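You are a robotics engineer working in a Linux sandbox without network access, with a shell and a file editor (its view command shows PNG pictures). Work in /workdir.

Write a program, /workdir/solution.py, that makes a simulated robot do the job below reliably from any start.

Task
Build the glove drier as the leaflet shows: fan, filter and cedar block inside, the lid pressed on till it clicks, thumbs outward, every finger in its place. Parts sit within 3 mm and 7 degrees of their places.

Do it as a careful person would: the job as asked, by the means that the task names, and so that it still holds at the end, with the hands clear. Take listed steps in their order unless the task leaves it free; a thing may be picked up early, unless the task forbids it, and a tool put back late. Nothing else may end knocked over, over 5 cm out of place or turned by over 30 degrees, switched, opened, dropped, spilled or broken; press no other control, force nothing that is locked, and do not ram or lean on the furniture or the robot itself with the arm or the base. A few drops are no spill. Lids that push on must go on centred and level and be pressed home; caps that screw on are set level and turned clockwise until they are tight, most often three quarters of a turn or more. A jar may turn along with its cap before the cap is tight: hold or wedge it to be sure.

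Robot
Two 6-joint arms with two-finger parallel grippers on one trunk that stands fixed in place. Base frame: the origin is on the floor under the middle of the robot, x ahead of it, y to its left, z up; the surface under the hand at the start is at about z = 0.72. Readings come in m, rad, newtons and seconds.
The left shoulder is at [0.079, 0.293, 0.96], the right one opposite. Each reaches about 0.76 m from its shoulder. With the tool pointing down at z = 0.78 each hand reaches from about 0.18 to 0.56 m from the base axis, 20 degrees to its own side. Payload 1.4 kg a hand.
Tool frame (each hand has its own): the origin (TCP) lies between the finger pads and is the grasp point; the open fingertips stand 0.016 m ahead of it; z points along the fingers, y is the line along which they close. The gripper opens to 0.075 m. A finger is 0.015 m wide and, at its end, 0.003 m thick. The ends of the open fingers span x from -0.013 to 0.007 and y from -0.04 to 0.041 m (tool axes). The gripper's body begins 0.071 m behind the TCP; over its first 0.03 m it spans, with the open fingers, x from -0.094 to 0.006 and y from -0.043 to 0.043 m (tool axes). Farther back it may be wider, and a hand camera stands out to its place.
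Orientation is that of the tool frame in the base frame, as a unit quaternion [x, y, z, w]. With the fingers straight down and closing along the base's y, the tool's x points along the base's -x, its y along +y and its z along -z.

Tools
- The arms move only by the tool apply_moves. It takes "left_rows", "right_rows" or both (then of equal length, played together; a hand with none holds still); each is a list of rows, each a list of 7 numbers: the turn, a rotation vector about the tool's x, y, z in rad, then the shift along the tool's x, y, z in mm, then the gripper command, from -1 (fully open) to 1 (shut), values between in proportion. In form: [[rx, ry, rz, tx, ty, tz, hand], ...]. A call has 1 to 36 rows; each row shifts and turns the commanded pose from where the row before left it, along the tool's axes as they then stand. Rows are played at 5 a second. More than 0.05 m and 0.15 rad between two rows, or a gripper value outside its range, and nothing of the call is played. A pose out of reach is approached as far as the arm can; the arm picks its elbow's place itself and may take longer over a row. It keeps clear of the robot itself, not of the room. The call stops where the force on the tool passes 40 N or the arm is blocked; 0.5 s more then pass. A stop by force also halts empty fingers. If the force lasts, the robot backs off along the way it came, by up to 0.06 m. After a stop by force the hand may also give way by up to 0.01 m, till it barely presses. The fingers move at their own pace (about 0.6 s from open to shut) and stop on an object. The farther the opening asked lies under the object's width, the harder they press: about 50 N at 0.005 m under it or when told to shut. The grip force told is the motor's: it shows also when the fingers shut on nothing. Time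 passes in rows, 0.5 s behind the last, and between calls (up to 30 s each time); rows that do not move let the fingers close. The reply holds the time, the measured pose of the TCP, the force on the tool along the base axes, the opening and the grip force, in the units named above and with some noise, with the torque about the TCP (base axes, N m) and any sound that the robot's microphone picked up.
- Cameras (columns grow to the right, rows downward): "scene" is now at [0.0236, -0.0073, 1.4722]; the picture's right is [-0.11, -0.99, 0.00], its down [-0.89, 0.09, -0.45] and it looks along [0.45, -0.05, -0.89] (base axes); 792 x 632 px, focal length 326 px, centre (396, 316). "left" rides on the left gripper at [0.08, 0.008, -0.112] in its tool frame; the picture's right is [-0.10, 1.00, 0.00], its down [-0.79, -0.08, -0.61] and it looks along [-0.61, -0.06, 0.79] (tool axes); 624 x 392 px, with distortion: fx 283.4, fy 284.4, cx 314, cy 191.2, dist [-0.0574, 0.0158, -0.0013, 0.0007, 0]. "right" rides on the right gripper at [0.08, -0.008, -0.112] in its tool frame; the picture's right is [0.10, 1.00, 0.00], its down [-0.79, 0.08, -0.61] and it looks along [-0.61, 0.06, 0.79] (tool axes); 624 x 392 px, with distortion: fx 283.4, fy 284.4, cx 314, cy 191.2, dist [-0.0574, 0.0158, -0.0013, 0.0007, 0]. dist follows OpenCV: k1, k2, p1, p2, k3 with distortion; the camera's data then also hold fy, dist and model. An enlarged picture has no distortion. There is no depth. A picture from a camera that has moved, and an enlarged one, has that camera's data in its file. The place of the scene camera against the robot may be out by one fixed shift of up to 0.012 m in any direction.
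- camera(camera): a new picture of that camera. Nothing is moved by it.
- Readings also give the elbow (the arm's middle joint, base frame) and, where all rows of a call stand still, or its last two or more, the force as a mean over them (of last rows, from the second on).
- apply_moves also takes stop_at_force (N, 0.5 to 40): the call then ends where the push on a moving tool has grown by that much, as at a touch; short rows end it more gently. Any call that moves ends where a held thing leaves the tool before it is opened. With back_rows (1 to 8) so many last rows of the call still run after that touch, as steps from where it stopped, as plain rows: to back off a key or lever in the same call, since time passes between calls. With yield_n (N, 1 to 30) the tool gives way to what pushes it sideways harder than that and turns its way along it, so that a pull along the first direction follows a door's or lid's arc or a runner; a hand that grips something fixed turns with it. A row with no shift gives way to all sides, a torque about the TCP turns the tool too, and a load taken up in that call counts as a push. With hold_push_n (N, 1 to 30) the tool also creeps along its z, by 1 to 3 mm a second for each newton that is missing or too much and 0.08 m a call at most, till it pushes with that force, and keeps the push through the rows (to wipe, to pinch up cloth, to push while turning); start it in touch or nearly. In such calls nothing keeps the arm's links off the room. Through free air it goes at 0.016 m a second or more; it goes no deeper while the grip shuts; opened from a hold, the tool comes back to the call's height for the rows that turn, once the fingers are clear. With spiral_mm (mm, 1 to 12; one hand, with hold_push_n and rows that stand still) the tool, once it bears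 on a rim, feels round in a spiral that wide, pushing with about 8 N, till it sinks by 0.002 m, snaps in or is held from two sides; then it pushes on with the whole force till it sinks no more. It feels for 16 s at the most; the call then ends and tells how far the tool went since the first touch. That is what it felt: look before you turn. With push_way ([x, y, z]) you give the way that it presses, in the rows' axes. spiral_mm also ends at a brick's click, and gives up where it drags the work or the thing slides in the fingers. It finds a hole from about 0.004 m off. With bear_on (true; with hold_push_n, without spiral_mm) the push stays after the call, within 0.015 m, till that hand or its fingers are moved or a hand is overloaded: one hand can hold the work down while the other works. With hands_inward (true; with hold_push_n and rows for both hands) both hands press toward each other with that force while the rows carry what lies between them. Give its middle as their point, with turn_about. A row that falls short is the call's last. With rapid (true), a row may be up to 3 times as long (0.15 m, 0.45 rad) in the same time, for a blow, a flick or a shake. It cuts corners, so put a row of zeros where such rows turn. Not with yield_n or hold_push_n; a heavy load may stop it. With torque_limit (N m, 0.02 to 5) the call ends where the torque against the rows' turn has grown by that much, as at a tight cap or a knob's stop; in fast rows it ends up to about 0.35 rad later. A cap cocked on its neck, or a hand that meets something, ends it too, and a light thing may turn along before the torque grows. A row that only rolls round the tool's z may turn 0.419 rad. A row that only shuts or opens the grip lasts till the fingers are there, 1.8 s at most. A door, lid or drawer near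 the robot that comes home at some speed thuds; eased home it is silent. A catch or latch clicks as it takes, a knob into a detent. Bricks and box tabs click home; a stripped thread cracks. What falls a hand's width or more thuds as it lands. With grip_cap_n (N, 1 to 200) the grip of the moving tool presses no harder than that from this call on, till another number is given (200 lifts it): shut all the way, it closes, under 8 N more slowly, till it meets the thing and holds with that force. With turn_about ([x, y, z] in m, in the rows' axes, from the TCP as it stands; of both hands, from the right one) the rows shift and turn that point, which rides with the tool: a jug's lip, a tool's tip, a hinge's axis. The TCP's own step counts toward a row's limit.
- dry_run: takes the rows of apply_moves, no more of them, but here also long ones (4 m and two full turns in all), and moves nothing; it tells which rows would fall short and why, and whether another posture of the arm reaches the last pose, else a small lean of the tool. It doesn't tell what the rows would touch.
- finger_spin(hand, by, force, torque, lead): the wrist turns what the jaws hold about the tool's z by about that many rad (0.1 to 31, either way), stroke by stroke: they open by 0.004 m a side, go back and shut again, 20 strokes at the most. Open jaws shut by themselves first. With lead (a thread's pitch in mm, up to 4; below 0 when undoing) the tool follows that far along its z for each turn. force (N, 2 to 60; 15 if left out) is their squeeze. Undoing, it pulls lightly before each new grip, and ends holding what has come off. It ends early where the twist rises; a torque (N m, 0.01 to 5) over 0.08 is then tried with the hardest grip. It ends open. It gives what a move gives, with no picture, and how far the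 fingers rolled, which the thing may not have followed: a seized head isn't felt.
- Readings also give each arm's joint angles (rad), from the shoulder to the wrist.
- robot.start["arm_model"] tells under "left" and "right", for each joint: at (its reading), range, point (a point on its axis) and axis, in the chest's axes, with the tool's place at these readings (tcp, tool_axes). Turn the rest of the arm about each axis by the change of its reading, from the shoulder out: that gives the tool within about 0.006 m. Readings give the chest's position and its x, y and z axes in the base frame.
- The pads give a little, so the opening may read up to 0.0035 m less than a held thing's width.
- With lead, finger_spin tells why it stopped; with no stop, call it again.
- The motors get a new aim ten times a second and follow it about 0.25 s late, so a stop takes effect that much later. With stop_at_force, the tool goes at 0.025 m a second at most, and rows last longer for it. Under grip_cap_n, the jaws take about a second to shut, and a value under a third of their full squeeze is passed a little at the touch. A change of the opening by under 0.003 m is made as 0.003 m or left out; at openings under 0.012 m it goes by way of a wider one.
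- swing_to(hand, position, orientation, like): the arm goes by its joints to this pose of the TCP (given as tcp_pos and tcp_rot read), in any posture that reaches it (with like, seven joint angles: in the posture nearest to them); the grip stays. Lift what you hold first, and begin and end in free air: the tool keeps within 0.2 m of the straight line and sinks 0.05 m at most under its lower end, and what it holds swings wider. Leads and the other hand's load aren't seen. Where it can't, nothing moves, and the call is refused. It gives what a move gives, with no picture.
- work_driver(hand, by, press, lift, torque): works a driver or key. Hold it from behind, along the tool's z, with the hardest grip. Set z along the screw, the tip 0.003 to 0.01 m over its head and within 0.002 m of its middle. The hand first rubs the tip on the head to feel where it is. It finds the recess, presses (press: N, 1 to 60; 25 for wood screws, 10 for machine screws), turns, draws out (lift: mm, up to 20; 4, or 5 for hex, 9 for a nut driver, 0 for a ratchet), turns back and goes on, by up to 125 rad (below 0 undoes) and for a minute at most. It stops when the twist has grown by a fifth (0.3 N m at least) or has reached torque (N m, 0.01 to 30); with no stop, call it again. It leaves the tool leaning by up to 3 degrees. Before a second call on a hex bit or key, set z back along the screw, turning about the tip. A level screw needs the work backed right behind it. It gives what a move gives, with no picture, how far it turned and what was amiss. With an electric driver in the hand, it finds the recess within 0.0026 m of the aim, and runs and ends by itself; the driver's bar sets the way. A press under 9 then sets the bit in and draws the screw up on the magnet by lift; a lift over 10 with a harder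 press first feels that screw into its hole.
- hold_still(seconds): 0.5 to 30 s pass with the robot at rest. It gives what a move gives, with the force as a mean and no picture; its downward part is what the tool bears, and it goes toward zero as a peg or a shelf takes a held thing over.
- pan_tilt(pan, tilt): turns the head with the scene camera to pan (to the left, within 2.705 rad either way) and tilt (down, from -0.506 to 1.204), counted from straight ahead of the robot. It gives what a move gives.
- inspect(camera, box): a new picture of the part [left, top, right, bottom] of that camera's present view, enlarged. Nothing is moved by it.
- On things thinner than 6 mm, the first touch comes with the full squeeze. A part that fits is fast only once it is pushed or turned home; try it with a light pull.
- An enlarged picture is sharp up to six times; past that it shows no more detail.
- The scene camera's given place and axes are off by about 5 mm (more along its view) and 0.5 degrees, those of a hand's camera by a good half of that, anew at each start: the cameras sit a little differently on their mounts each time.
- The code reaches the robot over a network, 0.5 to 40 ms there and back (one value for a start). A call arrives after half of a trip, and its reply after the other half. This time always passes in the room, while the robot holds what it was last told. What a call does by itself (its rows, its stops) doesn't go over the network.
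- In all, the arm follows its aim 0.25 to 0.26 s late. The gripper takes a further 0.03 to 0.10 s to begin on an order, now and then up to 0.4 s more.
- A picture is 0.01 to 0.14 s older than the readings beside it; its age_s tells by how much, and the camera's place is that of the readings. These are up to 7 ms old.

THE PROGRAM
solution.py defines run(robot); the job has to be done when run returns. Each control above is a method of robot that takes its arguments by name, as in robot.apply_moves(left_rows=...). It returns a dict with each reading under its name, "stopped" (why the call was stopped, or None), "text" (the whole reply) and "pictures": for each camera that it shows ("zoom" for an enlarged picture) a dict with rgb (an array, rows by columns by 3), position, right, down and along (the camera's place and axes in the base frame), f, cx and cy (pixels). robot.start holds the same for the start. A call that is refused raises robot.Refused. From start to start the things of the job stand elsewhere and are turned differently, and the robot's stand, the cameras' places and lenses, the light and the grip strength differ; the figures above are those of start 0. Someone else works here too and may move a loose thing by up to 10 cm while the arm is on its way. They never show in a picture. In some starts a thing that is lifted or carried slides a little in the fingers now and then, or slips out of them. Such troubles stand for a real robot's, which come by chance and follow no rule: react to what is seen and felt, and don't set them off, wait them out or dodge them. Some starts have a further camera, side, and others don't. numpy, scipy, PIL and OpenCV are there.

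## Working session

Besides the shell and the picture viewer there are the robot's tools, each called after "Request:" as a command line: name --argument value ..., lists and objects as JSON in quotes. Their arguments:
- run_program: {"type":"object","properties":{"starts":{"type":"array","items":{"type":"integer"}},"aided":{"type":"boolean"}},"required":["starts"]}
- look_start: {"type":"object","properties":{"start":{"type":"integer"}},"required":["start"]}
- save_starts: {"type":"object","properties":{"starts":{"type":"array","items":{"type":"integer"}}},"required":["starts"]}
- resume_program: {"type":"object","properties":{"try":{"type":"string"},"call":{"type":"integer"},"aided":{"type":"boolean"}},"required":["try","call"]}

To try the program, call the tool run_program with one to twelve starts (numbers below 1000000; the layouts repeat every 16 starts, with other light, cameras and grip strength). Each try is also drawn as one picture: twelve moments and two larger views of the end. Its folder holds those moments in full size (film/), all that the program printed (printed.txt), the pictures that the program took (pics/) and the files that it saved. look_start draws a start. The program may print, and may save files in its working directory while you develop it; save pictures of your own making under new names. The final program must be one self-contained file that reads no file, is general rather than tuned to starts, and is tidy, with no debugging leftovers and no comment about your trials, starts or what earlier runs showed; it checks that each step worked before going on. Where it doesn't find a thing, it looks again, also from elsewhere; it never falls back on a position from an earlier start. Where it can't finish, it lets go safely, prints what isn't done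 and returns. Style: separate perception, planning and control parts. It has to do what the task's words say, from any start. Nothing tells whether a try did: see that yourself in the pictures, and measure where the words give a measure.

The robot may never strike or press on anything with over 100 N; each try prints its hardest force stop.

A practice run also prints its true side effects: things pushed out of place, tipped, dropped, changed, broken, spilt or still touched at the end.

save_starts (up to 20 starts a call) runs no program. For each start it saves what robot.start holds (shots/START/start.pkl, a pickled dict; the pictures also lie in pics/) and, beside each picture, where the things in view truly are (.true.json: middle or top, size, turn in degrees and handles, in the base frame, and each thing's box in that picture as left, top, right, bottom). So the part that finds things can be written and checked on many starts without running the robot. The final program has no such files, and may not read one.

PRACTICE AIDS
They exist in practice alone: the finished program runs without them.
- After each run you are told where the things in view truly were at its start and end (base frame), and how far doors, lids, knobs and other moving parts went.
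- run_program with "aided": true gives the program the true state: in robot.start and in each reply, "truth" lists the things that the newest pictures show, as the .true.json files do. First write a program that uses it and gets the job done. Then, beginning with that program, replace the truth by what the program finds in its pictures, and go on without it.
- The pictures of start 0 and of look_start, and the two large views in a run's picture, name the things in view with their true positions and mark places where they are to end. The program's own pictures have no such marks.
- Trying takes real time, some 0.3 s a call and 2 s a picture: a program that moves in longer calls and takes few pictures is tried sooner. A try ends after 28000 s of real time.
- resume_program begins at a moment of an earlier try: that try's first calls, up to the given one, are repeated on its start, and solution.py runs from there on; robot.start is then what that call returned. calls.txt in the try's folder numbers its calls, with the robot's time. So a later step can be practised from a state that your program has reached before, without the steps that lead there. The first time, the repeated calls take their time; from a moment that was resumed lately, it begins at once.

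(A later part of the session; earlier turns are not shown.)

```bash
cd /workdir; mkdir -p dev; python3 -c "
import pickle,cv2,numpy as np
a=[pickle.load(open(f'shots/{s}/start.pkl','rb'))['pictures']['scene']['rgb'][...,::-1] for s in (1,5)]
cv2.imwrite('/tmp/a.png',np.hstack(a))
np.set_printoptions(precision=5,suppress=True,linewidth=150)
from scipy.spatial.transform import Rotation as Ro
# arm model at zero readings
for s in range(4):
  d=pickle.load(open(f'shots/{s}/start.pkl','rb'))
  for h in ('left','right'):
    m=d['arm_model'][h]; P=np.array(m['point']);A=np.array(m['axis']);q=m['at'];t=np.array(m['tcp']);R=np.array(m['tool_axes']).T
    tgt=[0,0,0,np.pi/2,np.pi/2,np.pi/2,0]
    for j in (0,1,3,4,5,6):
        r=Ro.from_rotvec(A[j]/np.linalg.norm(A[j])*(tgt[j]-q[j])).as_matrix()
        P[j+1:]=(P[j+1:]-P[j])@r.T+P[j];A[j+1:]=A[j+1:]@r.T;t=r@(t-P[j])+P[j];R=r@R
    print(h,P[[0,1,3,4,5,6]].round(4).tolist(),t.round(4),R.round(3).tolist())
print(A.round(3))
"
```

```text
left [[0.06, 0.3, -0.0409], [0.08, 0.3, 0.0], [0.08, 0.2999, 0.2639], [0.325, 0.3, 0.324], [0.3645, 0.3, 0.25], [0.325, 0.3, 0.2147]] [0.281  0.3    0.0837] [[-1.0, -0.0, -0.0], [-0.0, 1.0, -0.0], [-0.0, -0.0, -1.0]]
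right [[0.06, -0.3, -0.0409], [0.08, -0.2999, -0.0], [0.08, -0.3, 0.264], [0.325, -0.3, 0.3239], [0.3645, -0.3, 0.25], [0.3251, -0.3, 0.2146]] [ 0.281  -0.3     0.0836] [[-1.0, -0.0, 0.0], [-0.0, 1.0, 0.0], [-0.0, 0.0, -1.0]]
left [[0.06, 0.3, -0.0409], [0.08, 0.3, -0.0], [0.08, 0.3, 0.2641], [0.325, 0.3, 0.324], [0.3645, 0.3, 0.25], [0.325, 0.3, 0.2147]] [0.281  0.3    0.0837] [[-1.0, -0.0, -0.0], [-0.0, 1.0, -0.0], [0.0, -0.0, -1.0]]
right [[0.06, -0.3, -0.0409], [0.08, -0.3, 0.0], [0.08, -0.2999, 0.264], [0.325, -0.3, 0.324], [0.3645, -0.3, 0.25], [0.3251, -0.3, 0.2147]] [ 0.281  -0.3001  0.0837] [[-1.0, -0.0, 0.0], [-0.0, 1.0, -0.0], [-0.0, -0.0, -1.0]]
left [[0.06, 0.3, -0.0409], [0.08, 0.3, 0.0], [0.08, 0.3, 0.264], [0.325, 0.3, 0.324], [0.3645, 0.3, 0.25], [0.325, 0.3, 0.2147]] [0.2811 0.3    0.0837] [[-1.0, 0.0, -0.0], [-0.0, 1.0, -0.0], [-0.0, -0.0, -1.0]]
right [[0.06, -0.3, -0.0409], [0.08, -0.3, -0.0], [0.08, -0.3, 0.264], [0.3251, -0.3, 0.324], [0.3646, -0.3, 0.25], [0.325, -0.3, 0.2147]] [ 0.281  -0.3001  0.0837] [[-1.0, -0.0, -0.0], [-0.0, 1.0, -0.0], [0.0, 0.0, -1.0]]
left [[0.06, 0.3, -0.0409], [0.08, 0.3, 0.0], [0.0801, 0.3, 0.264], [0.325, 0.3, 0.324], [0.3645, 0.3, 0.25], [0.325, 0.3, 0.2147]] [0.281  0.3    0.0837] [[-1.0, -0.0, 0.0], [-0.0, 1.0, 0.0], [-0.0, 0.0, -1.0]]
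right [[0.06, -0.3, -0.0409], [0.08, -0.3, 0.0], [0.08, -0.3, 0.264], [0.325, -0.3, 0.324], [0.3645, -0.3, 0.25], [0.325, -0.3, 0.2147]] [ 0.281  -0.3     0.0837] [[-1.0, 0.0, -0.0], [-0.0, 1.0, -0.0], [0.0, 0.0, -1.0]]
[[ 0.  0.  1.]
 [ 0.  1.  0.]
 [ 0.  0.  0.]
 [ 0.  1. -0.]
 [ 0.  1. -0.]
 [-1.  0.  0.]
 [-0. -0. -1.]]
```

View /tmp/a.png

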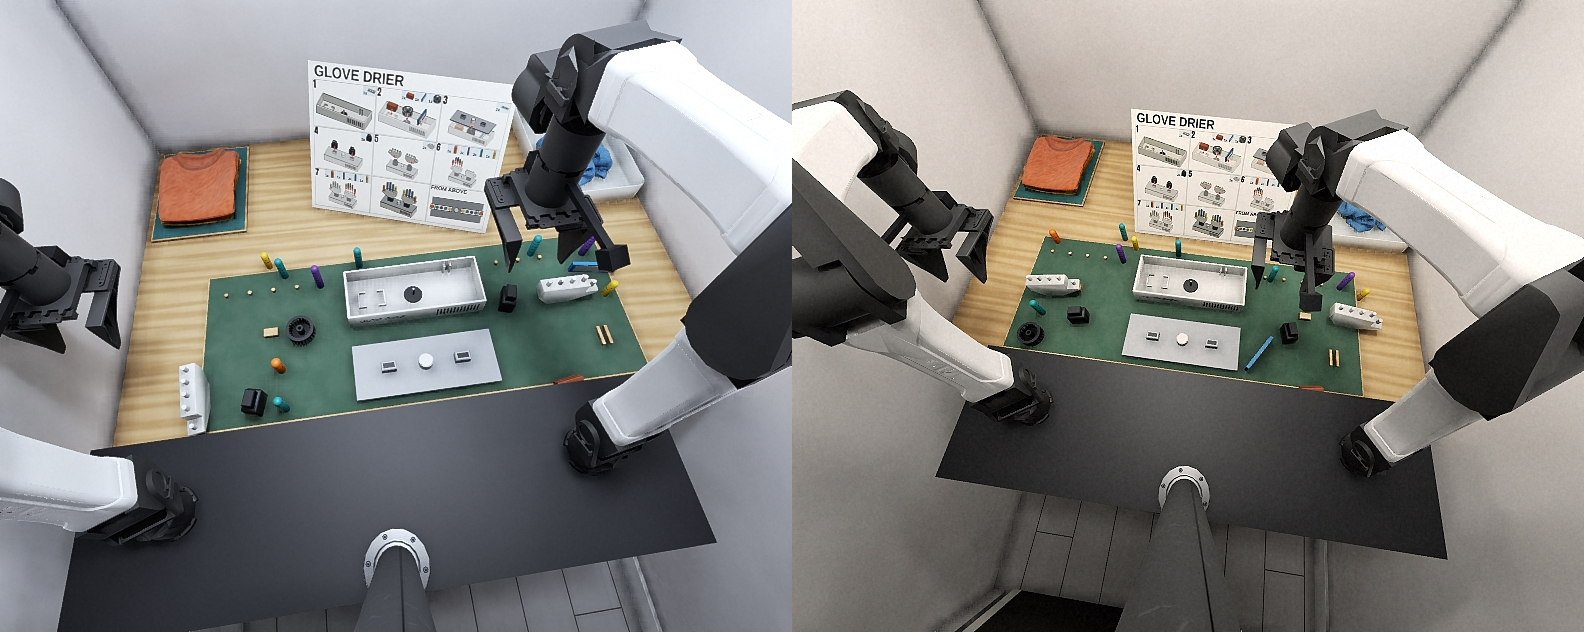

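```bash
cd /workdir
cat > dev/base.py <<'E'
import numpy as np, cv2, pickle, json, time
from scipy.spatial.transform import Rotation
np.set_printoptions(precision=4,suppress=True,linewidth=170)
def unit(v):
    v=np.asarray(v,float); return v/np.linalg.norm(v,axis=-1,keepdims=True)
def rot(v): return cv2.Rodrigues(np.asarray(v,float))[0]
def rotvec(R): return Rotation.from_matrix(R).as_rotvec()
def pose(R=None,p=(0,0,0)):
    T=np.eye(4); T[:3,3]=p
    if R is not None: T[:3,:3]=R
    return T
def inv(T): return pose(T[:3,:3].T,-T[:3,:3].T@T[:3,3])
def ap(T,P): return np.asarray(P)@T[:3,:3].T+T[:3,3]
def rx(a): return rot([a,0,0])
def ry(a): return rot([0,a,0])
def rz(a): return rot([0,0,a])
DOWN=np.diag([-1.,1,-1])
SIDE={'left':1,'right':-1}
LIM=np.array([[-2.58,2.58],[-1.53,2.05],[.035,3.05],[-1.535,1.535],[.035,3.1],[-2.059,2.059]])
def q_of(r,h):
    q=np.delete(np.array(r[h+'_joint angles'],float),2)
    if h=='left': q[[0,5]]*=-1
    return q
def q_to(q,h):
    q=np.array(q,float)
    if h=='left': q[[0,5]]*=-1
    return np.insert(q,2,0).tolist()
def tcp_of(r,h): return pose(Rotation.from_quat(r[h+'_tcp_rot']).as_matrix(),r[h+'_tcp_pos'])
def frames(q,h):
    T=pose(rz(q[0]),(.06,.3*SIDE[h],.96)); F=[T]
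    for R,p in ((ry(q[1]),(.02,0,0)),(ry(q[2]-np.pi/2),(0,0,.264)),(ry(q[3]-np.pi/2),(.245,0,.06)),(rx(np.pi/2-q[4]),(0,0,-.074)),(DOWN@rz(q[5]),(0,0,0)),(None,(.044,0,.1663))):
        T=T@pose(R,p); F.append(T)
    return F
AX=np.array([[0,0,1.],[0,1,0],[0,1,0],[0,1,0],[-1,0,0],[0,0,1]])
def fk(q,h): return frames(q,h)[-1]
def jac(q,h):
    F=frames(q,h); J=np.zeros((6,6))
    for i in range(6):
        a=F[i][:3,:3]@AX[i]; J[:3,i]=np.cross(a,F[6][:3,3]-F[i][:3,3]); J[3:,i]=a
    return J
def ik(T,h):
    W=ap(T,(-.044,0,-.1663))-(.06,.3*SIDE[h],.96)
    q1=np.arctan2(W[1],W[0]); R=rz(-q1)@T[:3,:3]; z=R[:,2]
    q5=np.pi/2-np.arcsin(np.clip(z[1],-1,1)); pitch=np.arctan2(-z[0],-z[2])
    x=np.hypot(W[0],W[1])-.02+.074*np.sin(pitch); y=W[2]+.074*np.cos(pitch)
    a,b,d=.264,np.hypot(.245,.06),np.hypot(x,y)
    if d>=a+b or d<.03: return None
    q2=np.arctan2(x,y)-np.arccos((a*a+d*d-b*b)/(2*a*d))
    q3=np.pi-np.arccos((a*a+b*b-d*d)/(2*a*b))+np.arctan2(.06,.245)
    q4=pitch-q2-q3+np.pi
    M=(ry(pitch)@rx(np.pi/2-q5)@DOWN).T@R
    q=np.array([q1,q2,q3,q4,q5,np.arctan2(M[1,0],M[0,0])])
    return q if (q>LIM[:,0]).all() and (q<LIM[:,1]).all() else None
def tool(p,yaw=0,tilt=0,side=0): return pose(rz(yaw)@ry(-tilt)@rx(side)@DOWN,p)
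class View:
    def __init__(s,d,img=None):
        R=np.array([d['right'],d['down'],d['along']],float).T; u,_,vt=np.linalg.svd(R)
        s.T=pose(u@vt,d['position']); s.f=d['f']; s.c=np.array([d['cx']-.5,d['cy']-.5]); s.img=d['rgb'] if img is None else img
    def proj(s,P):
        Q=ap(inv(s.T),P); return s.f*Q[...,:2]/Q[...,2:]+s.c
    def ray(s,uv):
        uv=(np.asarray(uv,float)-s.c)/s.f
        return np.concatenate([uv,np.ones(uv.shape[:-1]+(1,))],-1)@s.T[:3,:3].T
    def at_z(s,uv,z):
        d=s.ray(uv); return s.T[:3,3]+d*((z-s.T[2,3])/d[...,2:])
def load(run,n,cam='zoom'):
    import glob
    d=glob.glob(f'/workdir/runs/{run:03d}_*')[0] if isinstance(run,int) else run
    return View(json.load(open(f'{d}/pics/{n:03d}_{cam}.json')),cv2.imread(f'{d}/pics/{n:03d}_{cam}.png')[...,::-1].copy())
class Rec:
    "robot wrapper that records all calls (no images)"
    def __init__(s,robot):
        s.r=robot; s.start=robot.start; s.Refused=robot.Refused; s.log=[('start',{},s.strip(robot.start))]; s.last=dict(robot.start)
    def strip(s,r): return {k:({c:{a:b for a,b in p.items() if a!='rgb'} for c,p in v.items()} if k=='pictures' else v) for k,v in r.items()}
    def __getattr__(s,name):
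        def f(**k):
            try: r=getattr(s.r,name)(**k)
            except s.Refused as e:
                s.log.append((name,k,{'refused':str(e)})); raise
            s.log.append((name,k,s.strip(r))); s.last.update(r); return r
        return f
    def save(s): pickle.dump(s.log,open('log.pkl','wb'))
def getlog(run):
    import glob
    return pickle.load(open(glob.glob(f'/workdir/runs/{run:03d}_*')[0]+'/log.pkl','rb'))
def rows_between(Ts,g):
    rows=[]
    for A,B in zip(Ts,Ts[1:]):
        D=inv(A)@B; rows.append([*map(float,rotvec(D[:3,:3])),*map(float,D[:3,3]*1000),g])
    return rows
def interp(A,B,n):
    w=rotvec(A[:3,:3].T@B[:3,:3])
    return [pose(A[:3,:3]@rot(w*t),A[:3,3]+(B[:3,3]-A[:3,3])*t) for t in np.linspace(0,1,n+1)]
def goto(rb,h,T,g=-1,step=.035,still=1,**k):
    A=tcp_of(rb.last,h); n=int(max(np.linalg.norm(T[:3,3]-A[:3,3])/step,np.linalg.norm(rotvec(A[:3,:3].T@T[:3,:3]))/.13))+1
    rows=rows_between(interp(A,T,n),g)+[[0,0,0,0,0,0,g]]*still
    for i in range(0,len(rows),36): r=rb.apply_moves(**{h+'_rows':rows[i:i+36]},**k)
    return r
def swing(rb,h,T):
    return rb.swing_to(hand=h,position=T[:3,3].tolist(),orientation=Rotation.from_matrix(T[:3,:3]).as_quat().tolist())
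E
python3 - <<'E'
import sys; sys.path.insert(0,'/workdir/dev')
from base import *
for s in (0,5):
    d=pickle.load(open(f'/workdir/shots/{s}/start.pkl','rb'))
    for h in SIDE:
        q=q_of(d,h); T=tcp_of(d,h); print(q,ik(T,h)-q,(inv(fk(q,h))@T-np.eye(4)).__abs__().max())
for h in SIDE: print(ik(tool((.2,.38*SIDE[h],1.03),.4*SIDE[h]),h))
q=np.array([.3,.4,1.5,1.,1.2,.7]); print(ik(fk(q,'left'),'left'))
E
cat > solution.py <<'E'
import sys; sys.path.insert(0,'/workdir/dev')
from base import *
def run(robot):
    rb=Rec(robot)
    for h in SIDE: goto(rb,h,tool((.21,.38*SIDE[h],1.02),.4*SIDE[h]))
    rb.pan_tilt(pan=0.,tilt=1.05); rb.hold_still(seconds=.5)
    v=View(rb.camera(camera='scene')['pictures']['scene'])
    uv=v.proj(np.array([[x,y,z] for x in (.16,.70) for y in (-.62,.58) for z in (.72,.80)]))
    lo=np.maximum(uv.min(0).astype(int),0); hi=np.minimum(uv.max(0),(792,632))
    for y in range(lo[1],int(hi[1])-10,105):
        for x in range(lo[0],int(hi[0])-10,132):
            x=int(min(x,660)); rb.inspect(camera='scene',box=[x,y,x+132,y+105])
    rb.save()
E
```

```text
[-0.337  0.316  1.576  1.248  1.566 -0.33 ] [ 0.0003 -0.0014  0.0003 -0.0012  0.0098 -0.0007] 0.010013173446558929
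[-0.574  0.084  1.716  1.346  1.574 -0.562] [ 0.0017  0.0014 -0.0008  0.0006  0.0028  0.0017] 0.002551057866971666
[0.635 0.087 1.759 1.311 1.578 0.618] [ 0.0018  0.0007 -0.0008 -0.0001 -0.0134  0.0008] 0.010934127299050248
[0.548 0.276 1.475 1.391 1.573 0.534] [ 0.0005  0.     -0.0003 -0.0008  0.0005  0.0005] 0.0012149073254451139
None
None
[0.3 0.4 1.5 1.  1.2 0.7]
```

Request:
run_program --starts '[0,3,13]'

```text
start 0: the program ran to its end; ended at 6 s after 15 calls; force stops 0; side effects: none; picture: runs/004_start0/film.png
truly, at the start (base frame, m): glove drier base middle [0.47, 0.0, 0.752], turned -90.0 degrees; fan wheel middle [0.417, 0.377, 0.741], turned 118.0 degrees; air filter middle [0.407, -0.45, 0.743], turned -176.0 degrees; cedar block middle [0.262, -0.438, 0.741], turned -174.0 degrees; wrist tube middle [0.248, 0.256, 0.758], turned 47.0 degrees; drier palm middle [0.303, 0.202, 0.768], turned 180.0 degrees; little finger tube middle [0.615, 0.081, 0.745], turned -97.0 degrees; medium finger tube middle [0.33, 0.286, 0.761], turned 118.0 degrees; long finger tube middle [0.525, 0.195, 0.766], turned -90.0 degrees; medium finger tube middle [0.589, -0.013, 0.752], turned 60.0 degrees; thumb tube middle [0.302, 0.339, 0.753], turned 152.0 degrees; wrist tube middle [0.254, -0.376, 0.758], turned 45.0 degrees; drier palm middle [0.392, -0.288, 0.768], turned 68.0 degrees; little finger tube middle [0.422, -0.165, 0.754], turned 26.0 degrees; medium finger tube middle [0.575, 0.128, 0.761], turned -97.0 degrees; long finger tube middle [0.525, -0.395, 0.766], turned -90.0 degrees
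truly, at the end (base frame, m): glove drier base middle [0.47, 0.0, 0.752], turned -90.0 degrees; fan wheel middle [0.417, 0.377, 0.741], turned 118.0 degrees; air filter middle [0.407, -0.45, 0.743], turned -176.0 degrees; cedar block middle [0.262, -0.438, 0.741], turned -174.0 degrees; wrist tube middle [0.248, 0.256, 0.758], turned 47.0 degrees; drier palm middle [0.303, 0.202, 0.768], turned 180.0 degrees; little finger tube middle [0.615, 0.081, 0.745], turned -97.0 degrees; medium finger tube middle [0.33, 0.286, 0.761], turned 118.0 degrees; long finger tube middle [0.525, 0.195, 0.766], turned -90.0 degrees; medium finger tube middle [0.589, -0.013, 0.752], turned 60.0 degrees; thumb tube middle [0.302, 0.339, 0.753], turned 152.0 degrees; wrist tube middle [0.254, -0.376, 0.758], turned 45.0 degrees; drier palm middle [0.392, -0.288, 0.768], turned 68.0 degrees; little finger tube middle [0.422, -0.165, 0.754], turned 26.0 degrees; medium finger tube middle [0.575, 0.128, 0.761], turned -97.0 degrees; long finger tube middle [0.525, -0.395, 0.766], turned -90.0 degrees

start 3: the program ran to its end; ended at 6 s after 23 calls; force stops 0; side effects: none; picture: runs/004_start3/film.png
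truly, at the start (base frame, m): glove drier base middle [0.47, 0.0, 0.752], turned -90.0 degrees; fan wheel middle [0.567, 0.437, 0.741], turned 135.0 degrees; air filter middle [0.279, -0.465, 0.73], turned 90.0 degrees; cedar block middle [0.288, -0.333, 0.741], turned -96.0 degrees; wrist tube middle [0.365, 0.201, 0.758], turned 174.0 degrees; drier palm middle [0.411, 0.509, 0.734], turned -12.0 degrees; little finger tube middle [0.491, 0.318, 0.754], turned 95.0 degrees; medium finger tube middle [0.413, 0.206, 0.761], turned -78.0 degrees; long finger tube middle [0.525, 0.195, 0.766], turned -90.0 degrees; medium finger tube middle [0.61, 0.069, 0.752], turned 95.0 degrees; thumb tube middle [0.246, 0.289, 0.753], turned -86.0 degrees; wrist tube middle [0.45, -0.278, 0.758], turned -50.0 degrees; drier palm middle [0.463, -0.438, 0.768], turned -173.0 degrees; little finger tube middle [0.416, -0.175, 0.754], turned -1.0 degrees; medium finger tube middle [0.487, -0.16, 0.761], turned -178.0 degrees; long finger tube middle [0.525, -0.395, 0.766], turned -90.0 degrees
truly, at the end (base frame, m): glove drier base middle [0.47, 0.0, 0.752], turned -90.0 degrees; fan wheel middle [0.567, 0.437, 0.741], turned 135.0 degrees; air filter middle [0.279, -0.465, 0.73], turned 90.0 degrees; cedar block middle [0.288, -0.333, 0.741], turned -96.0 degrees; wrist tube middle [0.365, 0.201, 0.758], turned 174.0 degrees; drier palm middle [0.411, 0.509, 0.734], turned -12.0 degrees; little finger tube middle [0.491, 0.318, 0.754], turned 95.0 degrees; medium finger tube middle [0.413, 0.206, 0.761], turned -78.0 degrees; long finger tube middle [0.525, 0.195, 0.766], turned -90.0 degrees; medium finger tube middle [0.61, 0.069, 0.752], turned 95.0 degrees; thumb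 tube middle [0.246, 0.289, 0.753], turned -86.0 degrees; wrist tube middle [0.45, -0.278, 0.758], turned -50.0 degrees; drier palm middle [0.463, -0.438, 0.768], turned -173.0 degrees; little finger tube middle [0.416, -0.175, 0.754], turned -1.0 degrees; medium finger tube middle [0.487, -0.16, 0.761], turned -178.0 degrees; long finger tube middle [0.525, -0.395, 0.766], turned -90.0 degrees

start 13: the program ran to its end; ended at 6 s after 23 calls; force stops 0; side effects: none; picture: runs/004_start13/film.png
truly, at the start (base frame, m): glove drier base middle [0.42, 0.0, 0.752], turned -90.0 degrees; fan wheel middle [0.236, 0.378, 0.741], turned -72.0 degrees; air filter middle [0.412, -0.434, 0.744], turned 136.0 degrees; cedar block middle [0.308, -0.417, 0.741], turned -116.0 degrees; wrist tube middle [0.555, 0.391, 0.754], turned 140.0 degrees; drier palm middle [0.391, 0.22, 0.768], turned -51.0 degrees; little finger tube middle [0.567, 0.169, 0.745], turned -104.0 degrees; medium finger tube middle [0.221, 0.282, 0.761], turned 112.0 degrees; long finger tube middle [0.475, 0.195, 0.766], turned -90.0 degrees; medium finger tube middle [0.505, 0.046, 0.761], turned -18.0 degrees; thumb tube middle [0.418, 0.434, 0.753], turned -127.0 degrees; wrist tube middle [0.322, -0.223, 0.758], turned -62.0 degrees; drier palm middle [0.213, -0.473, 0.759], turned -128.0 degrees; little finger tube middle [0.522, -0.436, 0.754], turned -169.0 degrees; medium finger tube middle [0.511, -0.055, 0.761], turned -70.0 degrees; long finger tube middle [0.475, -0.395, 0.766], turned -90.0 degrees
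truly, at the end (base frame, m): glove drier base middle [0.42, 0.0, 0.752], turned -90.0 degrees; fan wheel middle [0.236, 0.378, 0.741], turned -72.0 degrees; air filter middle [0.412, -0.434, 0.744], turned 136.0 degrees; cedar block middle [0.308, -0.417, 0.741], turned -116.0 degrees; wrist tube middle [0.555, 0.391, 0.754], turned 140.0 degrees; drier palm middle [0.391, 0.22, 0.768], turned -51.0 degrees; little finger tube middle [0.567, 0.169, 0.745], turned -104.0 degrees; medium finger tube middle [0.221, 0.282, 0.761], turned 112.0 degrees; long finger tube middle [0.475, 0.195, 0.766], turned -90.0 degrees; medium finger tube middle [0.505, 0.046, 0.761], turned -18.0 degrees; thumb tube middle [0.418, 0.434, 0.753], turned -127.0 degrees; wrist tube middle [0.322, -0.223, 0.758], turned -62.0 degrees; drier palm middle [0.213, -0.473, 0.759], turned -128.0 degrees; little finger tube middle [0.522, -0.436, 0.754], turned -169.0 degrees; medium finger tube middle [0.511, -0.055, 0.761], turned -70.0 degrees; long finger tube middle [0.475, -0.395, 0.766], turned -90.0 degrees
```

```bash
cd /workdir; cat >> dev/base.py <<'E'
def stitch(vs):
    "tiles with one focal length and one camera pose -> one View"
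    import copy
    c=np.max([v.c for v in vs],0); offs=[np.round(c-v.c).astype(int) for v in vs]
    W,H=np.max([o+v.img.shape[1::-1] for o,v in zip(offs,vs)],0); img=np.zeros((H,W,3),np.uint8)
    for o,v in zip(offs,vs): img[o[1]:o[1]+v.img.shape[0],o[0]:o[0]+v.img.shape[1]]=v.img
    out=copy.copy(vs[0]); out.img=img; out.c=c; return out
def mosaic(d):
    import glob
    return stitch([load(d,int(f.split('/')[-1][:3])) for f in sorted(glob.glob(d+'/pics/*_zoom.png'))])
def show(img,name='/tmp/a.png',s=1):
    if s!=1: img=cv2.resize(img,None,fx=s,fy=s,interpolation=cv2.INTER_AREA if s<1 else cv2.INTER_CUBIC)
    cv2.imwrite(name,np.ascontiguousarray(img[...,::-1]))
E
python3 - <<'E'
import sys; sys.path.insert(0,'/workdir/dev')
from base import *
for n in range(5,16):
    v=load(4,n,'zoom') if 0 else None
L=pickle.load(open('runs/004_start13/log.pkl','rb'))
for l in L[:10]:
    print(l[0],l[1].get('box'),[ (p['f'],p['cx'],p['cy'],p['position'],p['along']) for p in l[2].get('pictures',{}).values()][:1], l[2].get('left_joint angles'))
m=mosaic('/workdir/runs/004_start13'); print(m.img.shape); show(m.img,s=.45)
E
```

```text
start None [(372.8, 396.0, 316.0, array([ 0.021 , -0.0116,  1.4705]), array([ 0.4244, -0.0734, -0.9025]))] [-0.56, 0.422, 0.0, 1.422, 1.286, 1.574, -0.546]
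apply_moves None [] [-0.473, -0.208, 0.0, 1.845, 1.485, 1.573, -0.086]
apply_moves None [] [-0.473, -0.208, 0.0, 1.845, 1.485, 1.573, -0.08]
pan_tilt None [] [-0.469, -0.208, 0.0, 1.847, 1.485, 1.573, -0.073]
hold_still None [] [-0.469, -0.208, 0.0, 1.847, 1.485, 1.573, -0.073]
camera None [(372.8, 396.0, 316.0, array([0.028 , 0.0001, 1.4758]), array([ 0.496 ,  0.0003, -0.8683]))] None
inspect [64, 214, 196, 319] [(2237.1, 1992.0, 613.0, array([0.028 , 0.0001, 1.4758]), array([ 0.496 ,  0.0003, -0.8683]))] None
inspect [196, 214, 328, 319] [(2237.1, 1200.0, 613.0, array([0.028 , 0.0001, 1.4758]), array([ 0.496 ,  0.0003, -0.8683]))] None
inspect [328, 214, 460, 319] [(2237.1, 408.0, 613.0, array([0.028 , 0.0001, 1.4758]), array([ 0.496 ,  0.0003, -0.8683]))] None
inspect [460, 214, 592, 319] [(2237.1, -384.0, 613.0, array([0.028 , 0.0001, 1.4758]), array([ 0.496 ,  0.0003, -0.8683]))] None
(1892, 4368, 3)
```

View /tmp/a.png

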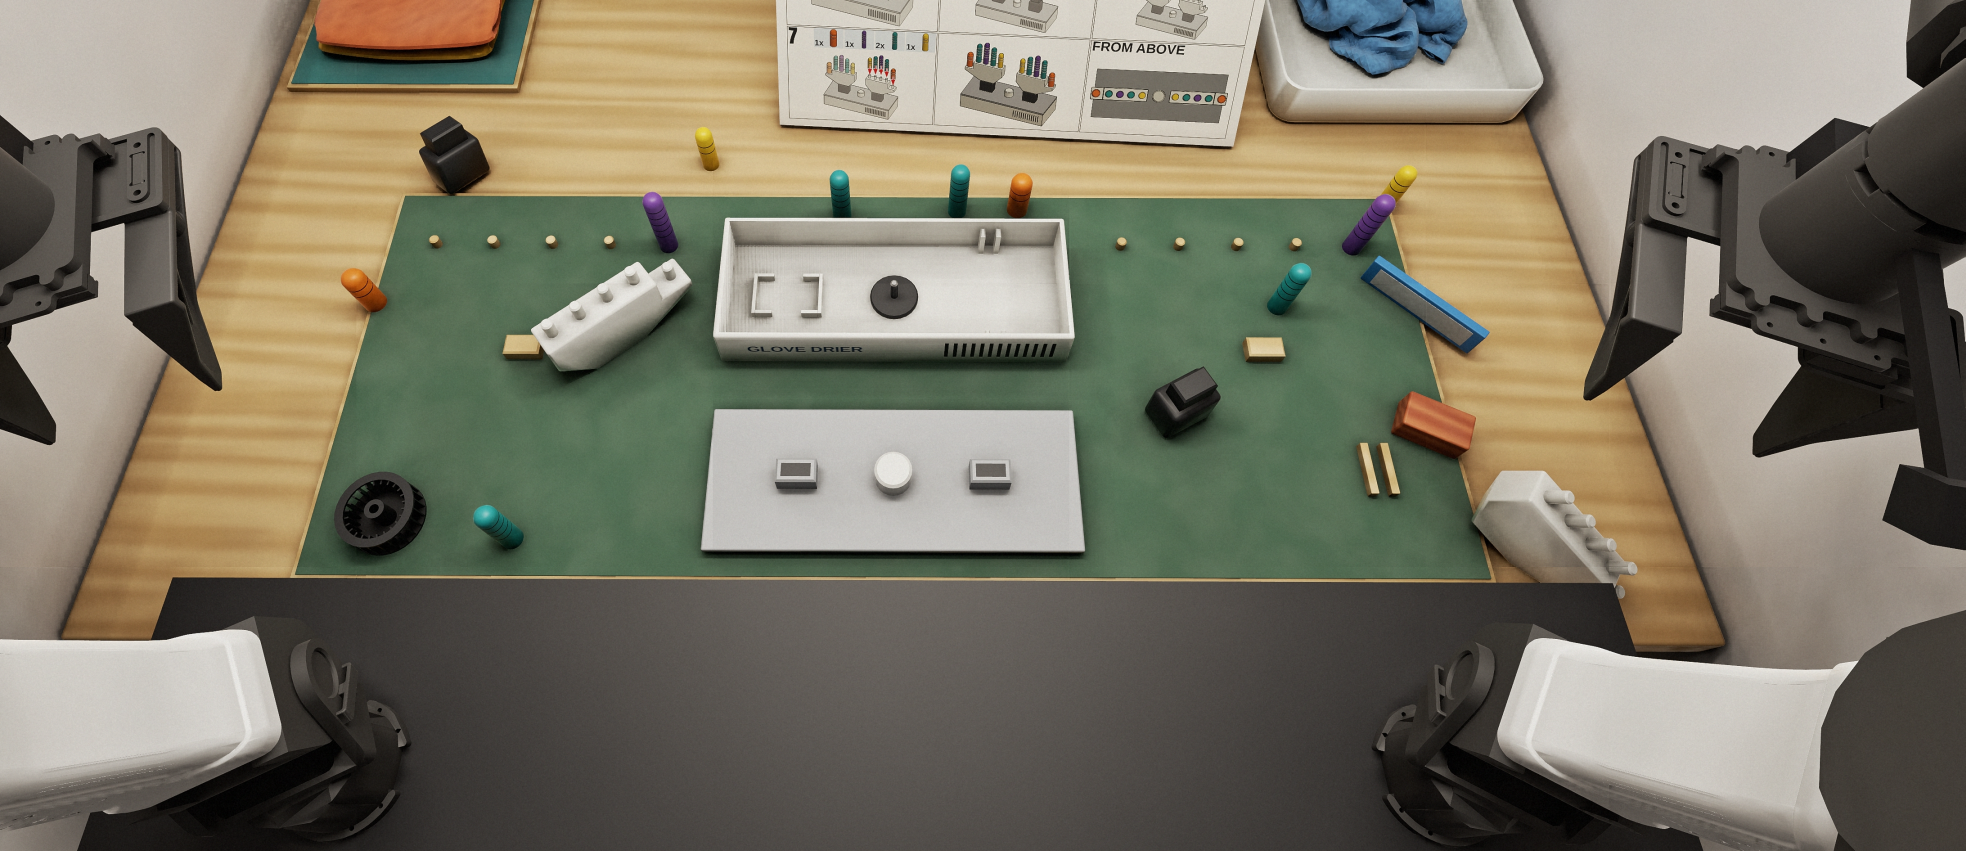

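```bash
cd /workdir; cat >> dev/base.py <<'E'
def goj(rb,h,q,g=-1,still=1,**k):
    q0=q_of(rb.last,h); n=1
    while True:
        rows=rows_between([fk(q0+(q-q0)*t,h) for t in np.linspace(0,1,n+1)],g); a=np.array(rows)
        if np.linalg.norm(a[:,:3],axis=1).max()<.14 and np.linalg.norm(a[:,3:6],axis=1).max()<40: break
        n+=1
    rows+=[[0,0,0,0,0,0,g]]*still
    for i in range(0,len(rows),36): r=rb.apply_moves(**{h+'_rows':rows[i:i+36]},**k)
    return r
def scene_tiles(rb):
    v=View(rb.camera(camera='scene')['pictures']['scene'])
    uv=v.proj(np.array([[x,y,z] for x in (.16,.70) for y in (-.62,.58) for z in (.72,.80)]))
    lo=np.maximum(uv.min(0).astype(int),0); hi=np.minimum(uv.max(0),(792,632))
    for y in range(lo[1],int(hi[1])-10,105):
        for x in range(lo[0],int(hi[0])-10,132):
            x=int(min(x,660)); rb.inspect(camera='scene',box=[x,y,x+132,y+105])
    return v
def park(h): return np.array([.45*SIDE[h],-.15,1.8,1.48,np.pi/2,.1*SIDE[h]])
E
cat > solution.py <<'E'
import sys; sys.path.insert(0,'/workdir/dev')
from base import *
def run(robot):
    rb=Rec(robot); rng=np.random.default_rng(1)
    for h in SIDE: goj(rb,h,park(h))
    rb.pan_tilt(pan=0.,tilt=1.05); rb.hold_still(seconds=.5)
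    v=scene_tiles(rb)
    for h in SIDE:
        n=0; s=SIDE[h]
        while n<36:
            p=np.array([rng.uniform(.27,.53),s*rng.uniform(-.03,.4),rng.uniform(.87,.96)])
            T=tool(p,rng.uniform(-1.9,1.9),rng.uniform(-.5,.6),rng.uniform(-.3,.3)); q=ik(T,h)
            if q is None or (q<LIM[:,0]+.1).any() or (q>LIM[:,1]-.1).any() or q[2]<.6: continue
            c=ap(T,(.08,0,-.112)); d=T[:3,:3]@(-.4,0,.91); look=c+d*(.74-c[2])/d[2]
            if not(.28<look[0]<.56 and -.15<s*look[1]<.3): continue
            q0=q_of(rb.last,h)
            path=[fk(q0+(q-q0)*t,h) for t in np.linspace(0,1,10)]
            if min(P[2,3] for P in path)<.86 or max(P[0,3] for P in path)>.55: continue
            goj(rb,h,q,still=2); rb.inspect(camera=h,box=[0,0,624,392]); n+=1
            uv=v.proj(T[:3,3]+(0,0,.03)); x,y=int(np.clip(uv[0]-66,0,660)),int(np.clip(uv[1]-52,0,520))
            if n<15: rb.inspect(camera='scene',box=[x,y,x+132,y+105])
        goj(rb,h,ik(tool((.42,.1*s,.9),0,.2),h))
        for g in (1,.6,0,-1):
            rb.apply_moves(**{h+'_rows':[[0,0,0,0,0,0,g]]*3}); rb.inspect(camera=h,box=[112,60,512,311]); rb.inspect(camera=h,box=[212,120,412,245])
        if h=='left':
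            for ax in (3,4,5):
                for sg in [1]*10+[-1]*12:
                    row=[0,0,0,0,0,0,-1]; row[ax]=sg; rb.apply_moves(left_rows=[row])
        goj(rb,h,park(h))
    rb.save()
E
```

```text
(no output)
```

Request:
run_program --starts '[0]'

```text
start 0: the program ran to its end; ended at 234 s after 281 calls; force stops 0; side effects: none; picture: runs/005_start0/film.png
truly, at the start (base frame, m): glove drier base middle [0.47, 0.0, 0.752], turned -90.0 degrees; fan wheel middle [0.417, 0.377, 0.741], turned 118.0 degrees; air filter middle [0.407, -0.45, 0.743], turned -176.0 degrees; cedar block middle [0.262, -0.438, 0.741], turned -174.0 degrees; wrist tube middle [0.248, 0.256, 0.758], turned 47.0 degrees; drier palm middle [0.303, 0.202, 0.768], turned 180.0 degrees; little finger tube middle [0.615, 0.081, 0.745], turned -97.0 degrees; medium finger tube middle [0.33, 0.286, 0.761], turned 118.0 degrees; long finger tube middle [0.525, 0.195, 0.766], turned -90.0 degrees; medium finger tube middle [0.589, -0.013, 0.752], turned 60.0 degrees; thumb tube middle [0.302, 0.339, 0.753], turned 152.0 degrees; wrist tube middle [0.254, -0.376, 0.758], turned 45.0 degrees; drier palm middle [0.392, -0.288, 0.768], turned 68.0 degrees; little finger tube middle [0.422, -0.165, 0.754], turned 26.0 degrees; medium finger tube middle [0.575, 0.128, 0.761], turned -97.0 degrees; long finger tube middle [0.525, -0.395, 0.766], turned -90.0 degrees
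truly, at the end (base frame, m): glove drier base middle [0.47, 0.0, 0.752], turned -90.0 degrees; fan wheel middle [0.417, 0.377, 0.741], turned 118.0 degrees; air filter middle [0.407, -0.45, 0.743], turned -176.0 degrees; cedar block middle [0.262, -0.438, 0.741], turned -174.0 degrees; wrist tube middle [0.248, 0.256, 0.758], turned 47.0 degrees; drier palm middle [0.303, 0.202, 0.768], turned 180.0 degrees; little finger tube middle [0.615, 0.081, 0.745], turned -97.0 degrees; medium finger tube middle [0.33, 0.286, 0.761], turned 118.0 degrees; long finger tube middle [0.525, 0.195, 0.766], turned -90.0 degrees; medium finger tube middle [0.589, -0.013, 0.752], turned 60.0 degrees; thumb tube middle [0.302, 0.339, 0.753], turned 152.0 degrees; wrist tube middle [0.254, -0.376, 0.758], turned 45.0 degrees; drier palm middle [0.392, -0.288, 0.768], turned 68.0 degrees; little finger tube middle [0.422, -0.165, 0.754], turned 26.0 degrees; medium finger tube middle [0.575, 0.128, 0.761], turned -97.0 degrees; long finger tube middle [0.525, -0.395, 0.766], turned -90.0 degrees
```

```bash
cd /workdir; python3 - <<'E'
import sys; sys.path.insert(0,'/workdir/dev')
from base import *
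L=getlog(5)
idx=[i for i,l in enumerate(L) if l[0]=='apply_moves' and len(l[1].get('left_rows',[]))==1]
r0=[l[2] for l in L[:idx[0]] if l[0]=='apply_moves'][-1]
T0=tcp_of(r0,'left'); C=T0.copy(); q0=ik(T0,'left')
for i in idx:
    row=L[i][1]['left_rows'][0]; C=C@pose(None,np.array(row[3:6])/1000); r=L[i][2]
    print((ap(inv(T0),C[:3,3])*1000).round(0),(ap(inv(T0),r['left_tcp_pos'])*1000).round(1),((q_of(r,'left')-ik(C,'left'))*1000).round(0),r['left_wrist_force'])
print([i for i,l in enumerate(L) if l[0]=='inspect' and l[1]['box'][0] in (112,212)])
E
```

```text
[1. 0. 0.] [ 0.3  0.1 -0.1] [   -0.     1.     5.   -13. -3029.    -7.] [1.6, -1.9, -2.0]Traceback (most recent call last):
  File "<stdin>", line 9, in <module>
TypeError: unsupported operand type(s) for -: 'float' and 'NoneType'
```

```bash
cd /workdir; python3 - <<'E'
s=open('dev/base.py').read()
s=s.replace("if h=='left': q[[0,5]]*=-1","if h=='left': q[[0,4,5]]*=-1; q[4]+=np.pi")
open('dev/base.py','w').write(s)
import sys; sys.path.insert(0,'/workdir/dev')
from base import *
L=getlog(5)
for h in SIDE: print(max(abs(inv(fk(q_of(l[2],h),h))@tcp_of(l[2],h)-np.eye(4)).max() for l in L if 'clock' in l[2]))
E
```

```text
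0.003759606426684527
0.0036828956846151296
```

Request:
run_program --starts '[0]'

```text
start 0: the program ran to its end; ended at 308 s after 281 calls; force stops 0; side effects: none; picture: runs/006_start0/film.png
truly, at the start (base frame, m): glove drier base middle [0.47, 0.0, 0.752], turned -90.0 degrees; fan wheel middle [0.417, 0.377, 0.741], turned 118.0 degrees; air filter middle [0.407, -0.45, 0.743], turned -176.0 degrees; cedar block middle [0.262, -0.438, 0.741], turned -174.0 degrees; wrist tube middle [0.248, 0.256, 0.758], turned 47.0 degrees; drier palm middle [0.303, 0.202, 0.768], turned 180.0 degrees; little finger tube middle [0.615, 0.081, 0.745], turned -97.0 degrees; medium finger tube middle [0.33, 0.286, 0.761], turned 118.0 degrees; long finger tube middle [0.525, 0.195, 0.766], turned -90.0 degrees; medium finger tube middle [0.589, -0.013, 0.752], turned 60.0 degrees; thumb tube middle [0.302, 0.339, 0.753], turned 152.0 degrees; wrist tube middle [0.254, -0.376, 0.758], turned 45.0 degrees; drier palm middle [0.392, -0.288, 0.768], turned 68.0 degrees; little finger tube middle [0.422, -0.165, 0.754], turned 26.0 degrees; medium finger tube middle [0.575, 0.128, 0.761], turned -97.0 degrees; long finger tube middle [0.525, -0.395, 0.766], turned -90.0 degrees
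truly, at the end (base frame, m): glove drier base middle [0.47, 0.0, 0.752], turned -90.0 degrees; fan wheel middle [0.417, 0.377, 0.741], turned 118.0 degrees; air filter middle [0.407, -0.45, 0.743], turned -176.0 degrees; cedar block middle [0.262, -0.438, 0.741], turned -174.0 degrees; wrist tube middle [0.248, 0.256, 0.758], turned 47.0 degrees; drier palm middle [0.303, 0.202, 0.768], turned 180.0 degrees; little finger tube middle [0.615, 0.081, 0.745], turned -97.0 degrees; medium finger tube middle [0.33, 0.286, 0.761], turned 118.0 degrees; long finger tube middle [0.525, 0.195, 0.766], turned -90.0 degrees; medium finger tube middle [0.589, -0.013, 0.752], turned 60.0 degrees; thumb tube middle [0.302, 0.339, 0.753], turned 152.0 degrees; wrist tube middle [0.254, -0.376, 0.758], turned 45.0 degrees; drier palm middle [0.392, -0.288, 0.768], turned 68.0 degrees; little finger tube middle [0.422, -0.165, 0.754], turned 26.0 degrees; medium finger tube middle [0.575, 0.128, 0.761], turned -97.0 degrees; long finger tube middle [0.525, -0.395, 0.766], turned -90.0 degrees
```

```bash
cd /workdir; python3 - <<'E'
import sys; sys.path.insert(0,'/workdir/dev')
from base import *
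L=getlog(6)
idx=[i for i,l in enumerate(L) if l[0]=='apply_moves' and len(l[1].get('left_rows',[]))==1]
r0=[l[2] for l in L[:idx[0]] if l[0]=='apply_moves'][-1]
T0=tcp_of(r0,'left'); C=T0.copy(); q0=ik(T0,'left')
for i in idx:
    row=L[i][1]['left_rows'][0]; C=C@pose(None,np.array(row[3:6])/1000); r=L[i][2]
    print((ap(inv(T0),C[:3,3])*1000).round(0).astype(int),(ap(inv(T0),r['left_tcp_pos'])*1000).round(1),((q_of(r,'left')-ik(C,'left'))*1000).round(0).astype(int),r['left_wrist_force'])
print([i for i,l in enumerate(L) if l[0]=='inspect' and l[1]['box'][0] in (112,212)])
E
```

```text
[1 0 0] [ 0.1 -0.4 -0. ] [ 1  3 -5  1  2  1] [-1.9, 1.4, 0.2]
[2 0 0] [ 0.2 -1.   0. ] [  1   7 -11   3   2   2] [-0.6, 0.6, 0.0]
[3 0 0] [ 0.3 -1.3  0.1] [  2  10 -17   6   2   2] [-1.2, 0.4, 1.6]
[4 0 0] [ 0.4 -1.5  0.1] [  1  13 -23   8   2   1] [0.8, 0.5, -0.1]
[5 0 0] [ 1.7 -1.1  0.8] [  2  17 -25  11   3   0] [1.6, -0.4, 1.3]
[6 0 0] [ 1.9 -1.2  0.9] [  4  20 -31  13   3  -1] [1.5, -0.3, 1.3]
[7 0 0] [ 4.4 -0.6  2.5] [  5  23 -29  16   3   0] [2.6, -0.7, 0.7]
[8 0 0] [ 5.2 -0.4  2.8] [  4  26 -31  18   3   1] [2.2, 0.2, 1.3]
[9 0 0] [ 6.5 -0.9  2.9] [  3  29 -34  21   4   0] [2.1, -0.2, 1.0]
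[10  0  0] [9.9 0.5 5.5] [  4  31 -26  20   4  -1] [2.1, -1.4, 0.8]
[9 0 0] [9.7 0.4 5.6] [  3  27 -20  18   4  -2] [0.9, -0.6, 0.5]
[8 0 0] [9.7 0.4 5.6] [  2  24 -15  15   3  -3] [-0.1, -0.4, 0.4]
[7 0 0] [9.7 0.4 5.6] [ 1 21 -9 13  3 -5] [-0.5, -0.1, -0.5]
[6 0 0] [9.7 0.4 5.6] [ 0 20 -5 10  3 -6] [-0.5, 0.1, -0.1]
[5 0 0] [9.5 0.5 5.7] [-2 17  1  8  3 -7] [-0.7, 1.5, -0.8]
[4 0 0] [ 8.1 -0.   4.9] [-3 13  2  5  2 -6] [-2.4, 1.6, -0.2]
[3 0 0] [7.7 0.2 4.8] [-2 10  8  3  2 -7] [-2.8, 1.9, -0.6]
[2 0 0] [ 4.3 -1.1  2.7] [-3  7  3  0  2 -8] [-3.2, 1.7, -1.1]
[1 0 0] [ 3.  -1.8  2. ] [-4  3  4 -2  2 -9] [-1.8, 1.7, -1.1]
[0 0 0] [ 2.1 -1.8  1.6] [ -5   0   8  -5   1 -10] [-4.1, 2.3, -0.8]
[-1  0  0] [-0.6 -2.7 -0.3] [ -4  -1   2  -6   1 -11] [-2.8, 1.9, -0.6]
[-2  0  0] [-1.4 -2.7 -0.3] [ -5  -2   3  -3   1 -12] [-4.0, 1.9, -0.1]
[-2  1  0] [-1.8 -2.4 -0.5] [ -5   0  -2  -2   0 -14] [-4.1, 1.3, -1.6]
[-2  2  0] [-1.9 -2.2 -0.5] [ -7   2  -5  -1   0 -16] [-3.9, 1.0, -0.8]
[-2  3  0] [-2.  -2.2 -0.5] [-10   4  -8   1  -1 -19] [-2.3, -0.1, -0.6]
[-2  4  0] [-2.2 -1.2 -0.2] [ -9   6 -11   2  -1 -21] [-2.1, 0.2, -0.2]
[-2  5  0] [-2.3 -1.  -0.2] [-11   8 -14   3  -1 -23] [-1.3, 0.3, -0.4]
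[-2  6  0] [-2.7 -0.1 -0.2] [-11  10 -17   5  -2 -23] [-0.2, 1.0, 0.2]
[-2  7  0] [-3.4  1.   0. ] [-10  12 -20   6  -2 -22] [-0.2, 0.0, 0.6]
[-2  8  0] [-3.5  1.5  0.2] [-12  14 -23   7  -3 -22] [0.5, -0.4, -0.1]
[-2  9  0] [-3.8  2.   0.1] [-12  16 -26   8  -3 -24] [0.0, -1.4, 1.2]
[-2 10  0] [-2.   4.5  1.9] [-10  18 -22  10  -4 -23] [0.2, -1.6, 0.5]
[-2  9  0] [-1.8  4.6  2.1] [ -8  16 -17   8  -3 -21] [0.1, -1.1, 0.2]
[-2  8  0] [-1.7  4.5  2.1] [ -6  14 -14   7  -3 -19] [-0.3, -0.4, 0.9]
[-2  7  0] [-1.5  4.2  2. ] [ -6  12 -11   6  -2 -17] [0.0, 0.0, -0.5]
[-2  6  0] [-1.5  4.2  2.1] [ -4  10  -8   5  -2 -15] [-1.6, 0.7, -1.0]
[-2  5  0] [-1.3  3.7  2.1] [ -2   8  -5   3  -1 -13] [-1.6, 1.2, -0.5]
[-2  4  0] [-1.3  2.8  2. ] [ -2   6  -4   2  -1 -11] [-3.2, 1.2, -0.1]
[-2  3  0] [-1.2  2.5  1.9] [-2  4 -1  1 -1 -9] [-2.6, 1.0, -0.4]
[-2  2  0] [-0.9  2.3  1.8] [ 1  4  2 -1  0 -6] [-3.3, 1.6, -0.1]
[-2  1  0] [-1.6  1.9  1.3] [ 3  2  3 -2  0 -5] [-3.4, 2.4, -0.8]
[-2  0  0] [-2.4  1.3  0.9] [ 4  0  3 -3  1 -3] [-4.4, 2.1, -0.7]
[-2 -1  0] [-2.4 -0.   0.2] [ 2 -2  5 -3  1 -1] [-3.4, 3.0, -1.1]
[-2 -2  0] [-2.7 -1.  -0. ] [ 2 -2  3 -4  0  1] [-4.3, 2.0, -1.3]
[-2 -2  1] [-2.2 -1.9  0.7] [ 1 -2  1  0  0 -2] [-3.2, 2.9, -2.3]
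[-2 -2  2] [-2.2 -1.8  1.6] [ 0  1 -1  2  0 -2] [-2.3, 2.7, 0.0]
[-2 -2  3] [-2.2 -1.8  1.6] [ 0 -1 -5  5  0 -2] [-3.7, 1.6, -0.9]
[-2 -2  4] [-2.2 -1.9  1.6] [ 0 -2 -6  8  0 -2] [-2.7, 1.6, -0.3]
[-2 -2  5] [-2.1 -2.   1.9] [ 0 -2 -8 12  0 -3] [-2.0, 2.5, 0.0]
[-2 -2  6] [-2.  -2.   2.1] [ -1  -3 -10  15  -1  -3] [-1.8, 1.0, -0.2]
[-2 -2  7] [-1.2 -2.1  4.4] [ -1   1 -11  18  -1  -3] [-2.0, 1.7, -0.1]
[-2 -2  8] [-1.4 -2.3  4.4] [ -1  -1 -13  19  -1  -3] [-2.0, 0.4, -0.3]
[-2 -2  9] [-1.9 -2.2  4.5] [ -2  -2 -15  20  -1  -4] [-2.0, 1.5, 0.8]
[-2 -2 10] [-2.1 -2.1  5.1] [ -2  -2 -16  21  -1  -4] [-1.3, 1.1, 0.8]
[-2 -2  9] [-2.1 -2.1  5.1] [ -2   0 -15  18  -1  -4] [-1.4, 1.4, 0.4]
[-2 -2  8] [-2.  -2.2  5.1] [ -1   1 -13  15  -1  -3] [-0.5, 0.9, 1.0]
[-2 -2  7] [-1.9 -2.4  5. ] [ -1   3 -11  12  -1  -3] [-0.9, 1.4, 0.6]
[-2 -2  6] [-2.  -2.3  5. ] [ -1   4 -10  11  -1  -3] [-1.5, 0.8, 0.6]
[-2 -2  5] [-2.  -2.3  5. ] [ 0  5 -8  8  0 -3] [-2.2, 2.5, -0.6]
[-2 -2  4] [-2.  -2.4  4.9] [ 0  7 -6  4  0 -2] [-1.1, 0.6, -0.3]
[-2 -2  3] [-2.  -2.4  4.9] [ 0  8 -5  1  0 -2] [-1.1, 0.9, -0.2]
[-2 -2  2] [-2.  -2.5  4.9] [ 0 10 -3 -2  0 -2] [-1.5, 0.8, -0.9]
[-2 -2  1] [-2.1 -2.5  4.8] [ 1 11 -1 -5  0 -2] [-2.6, 1.0, -0.9]
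[-2 -2  0] [-1.4 -2.1  4.6] [ 1 12 -1 -4  0 -1] [-2.0, 1.9, -0.1]
[-2 -2 -1] [-0.9 -2.   4.3] [ 1 14  0 -6  0 -1] [-2.0, 2.0, -1.3]
[-2 -2 -2] [-0.9 -2.2  3.6] [ 1 15  1 -3  0 -1] [-3.4, 1.4, -1.0]
[104, 105, 107, 108, 110, 111, 113, 114, 270, 271, 273, 274, 276, 277, 279, 280]
```

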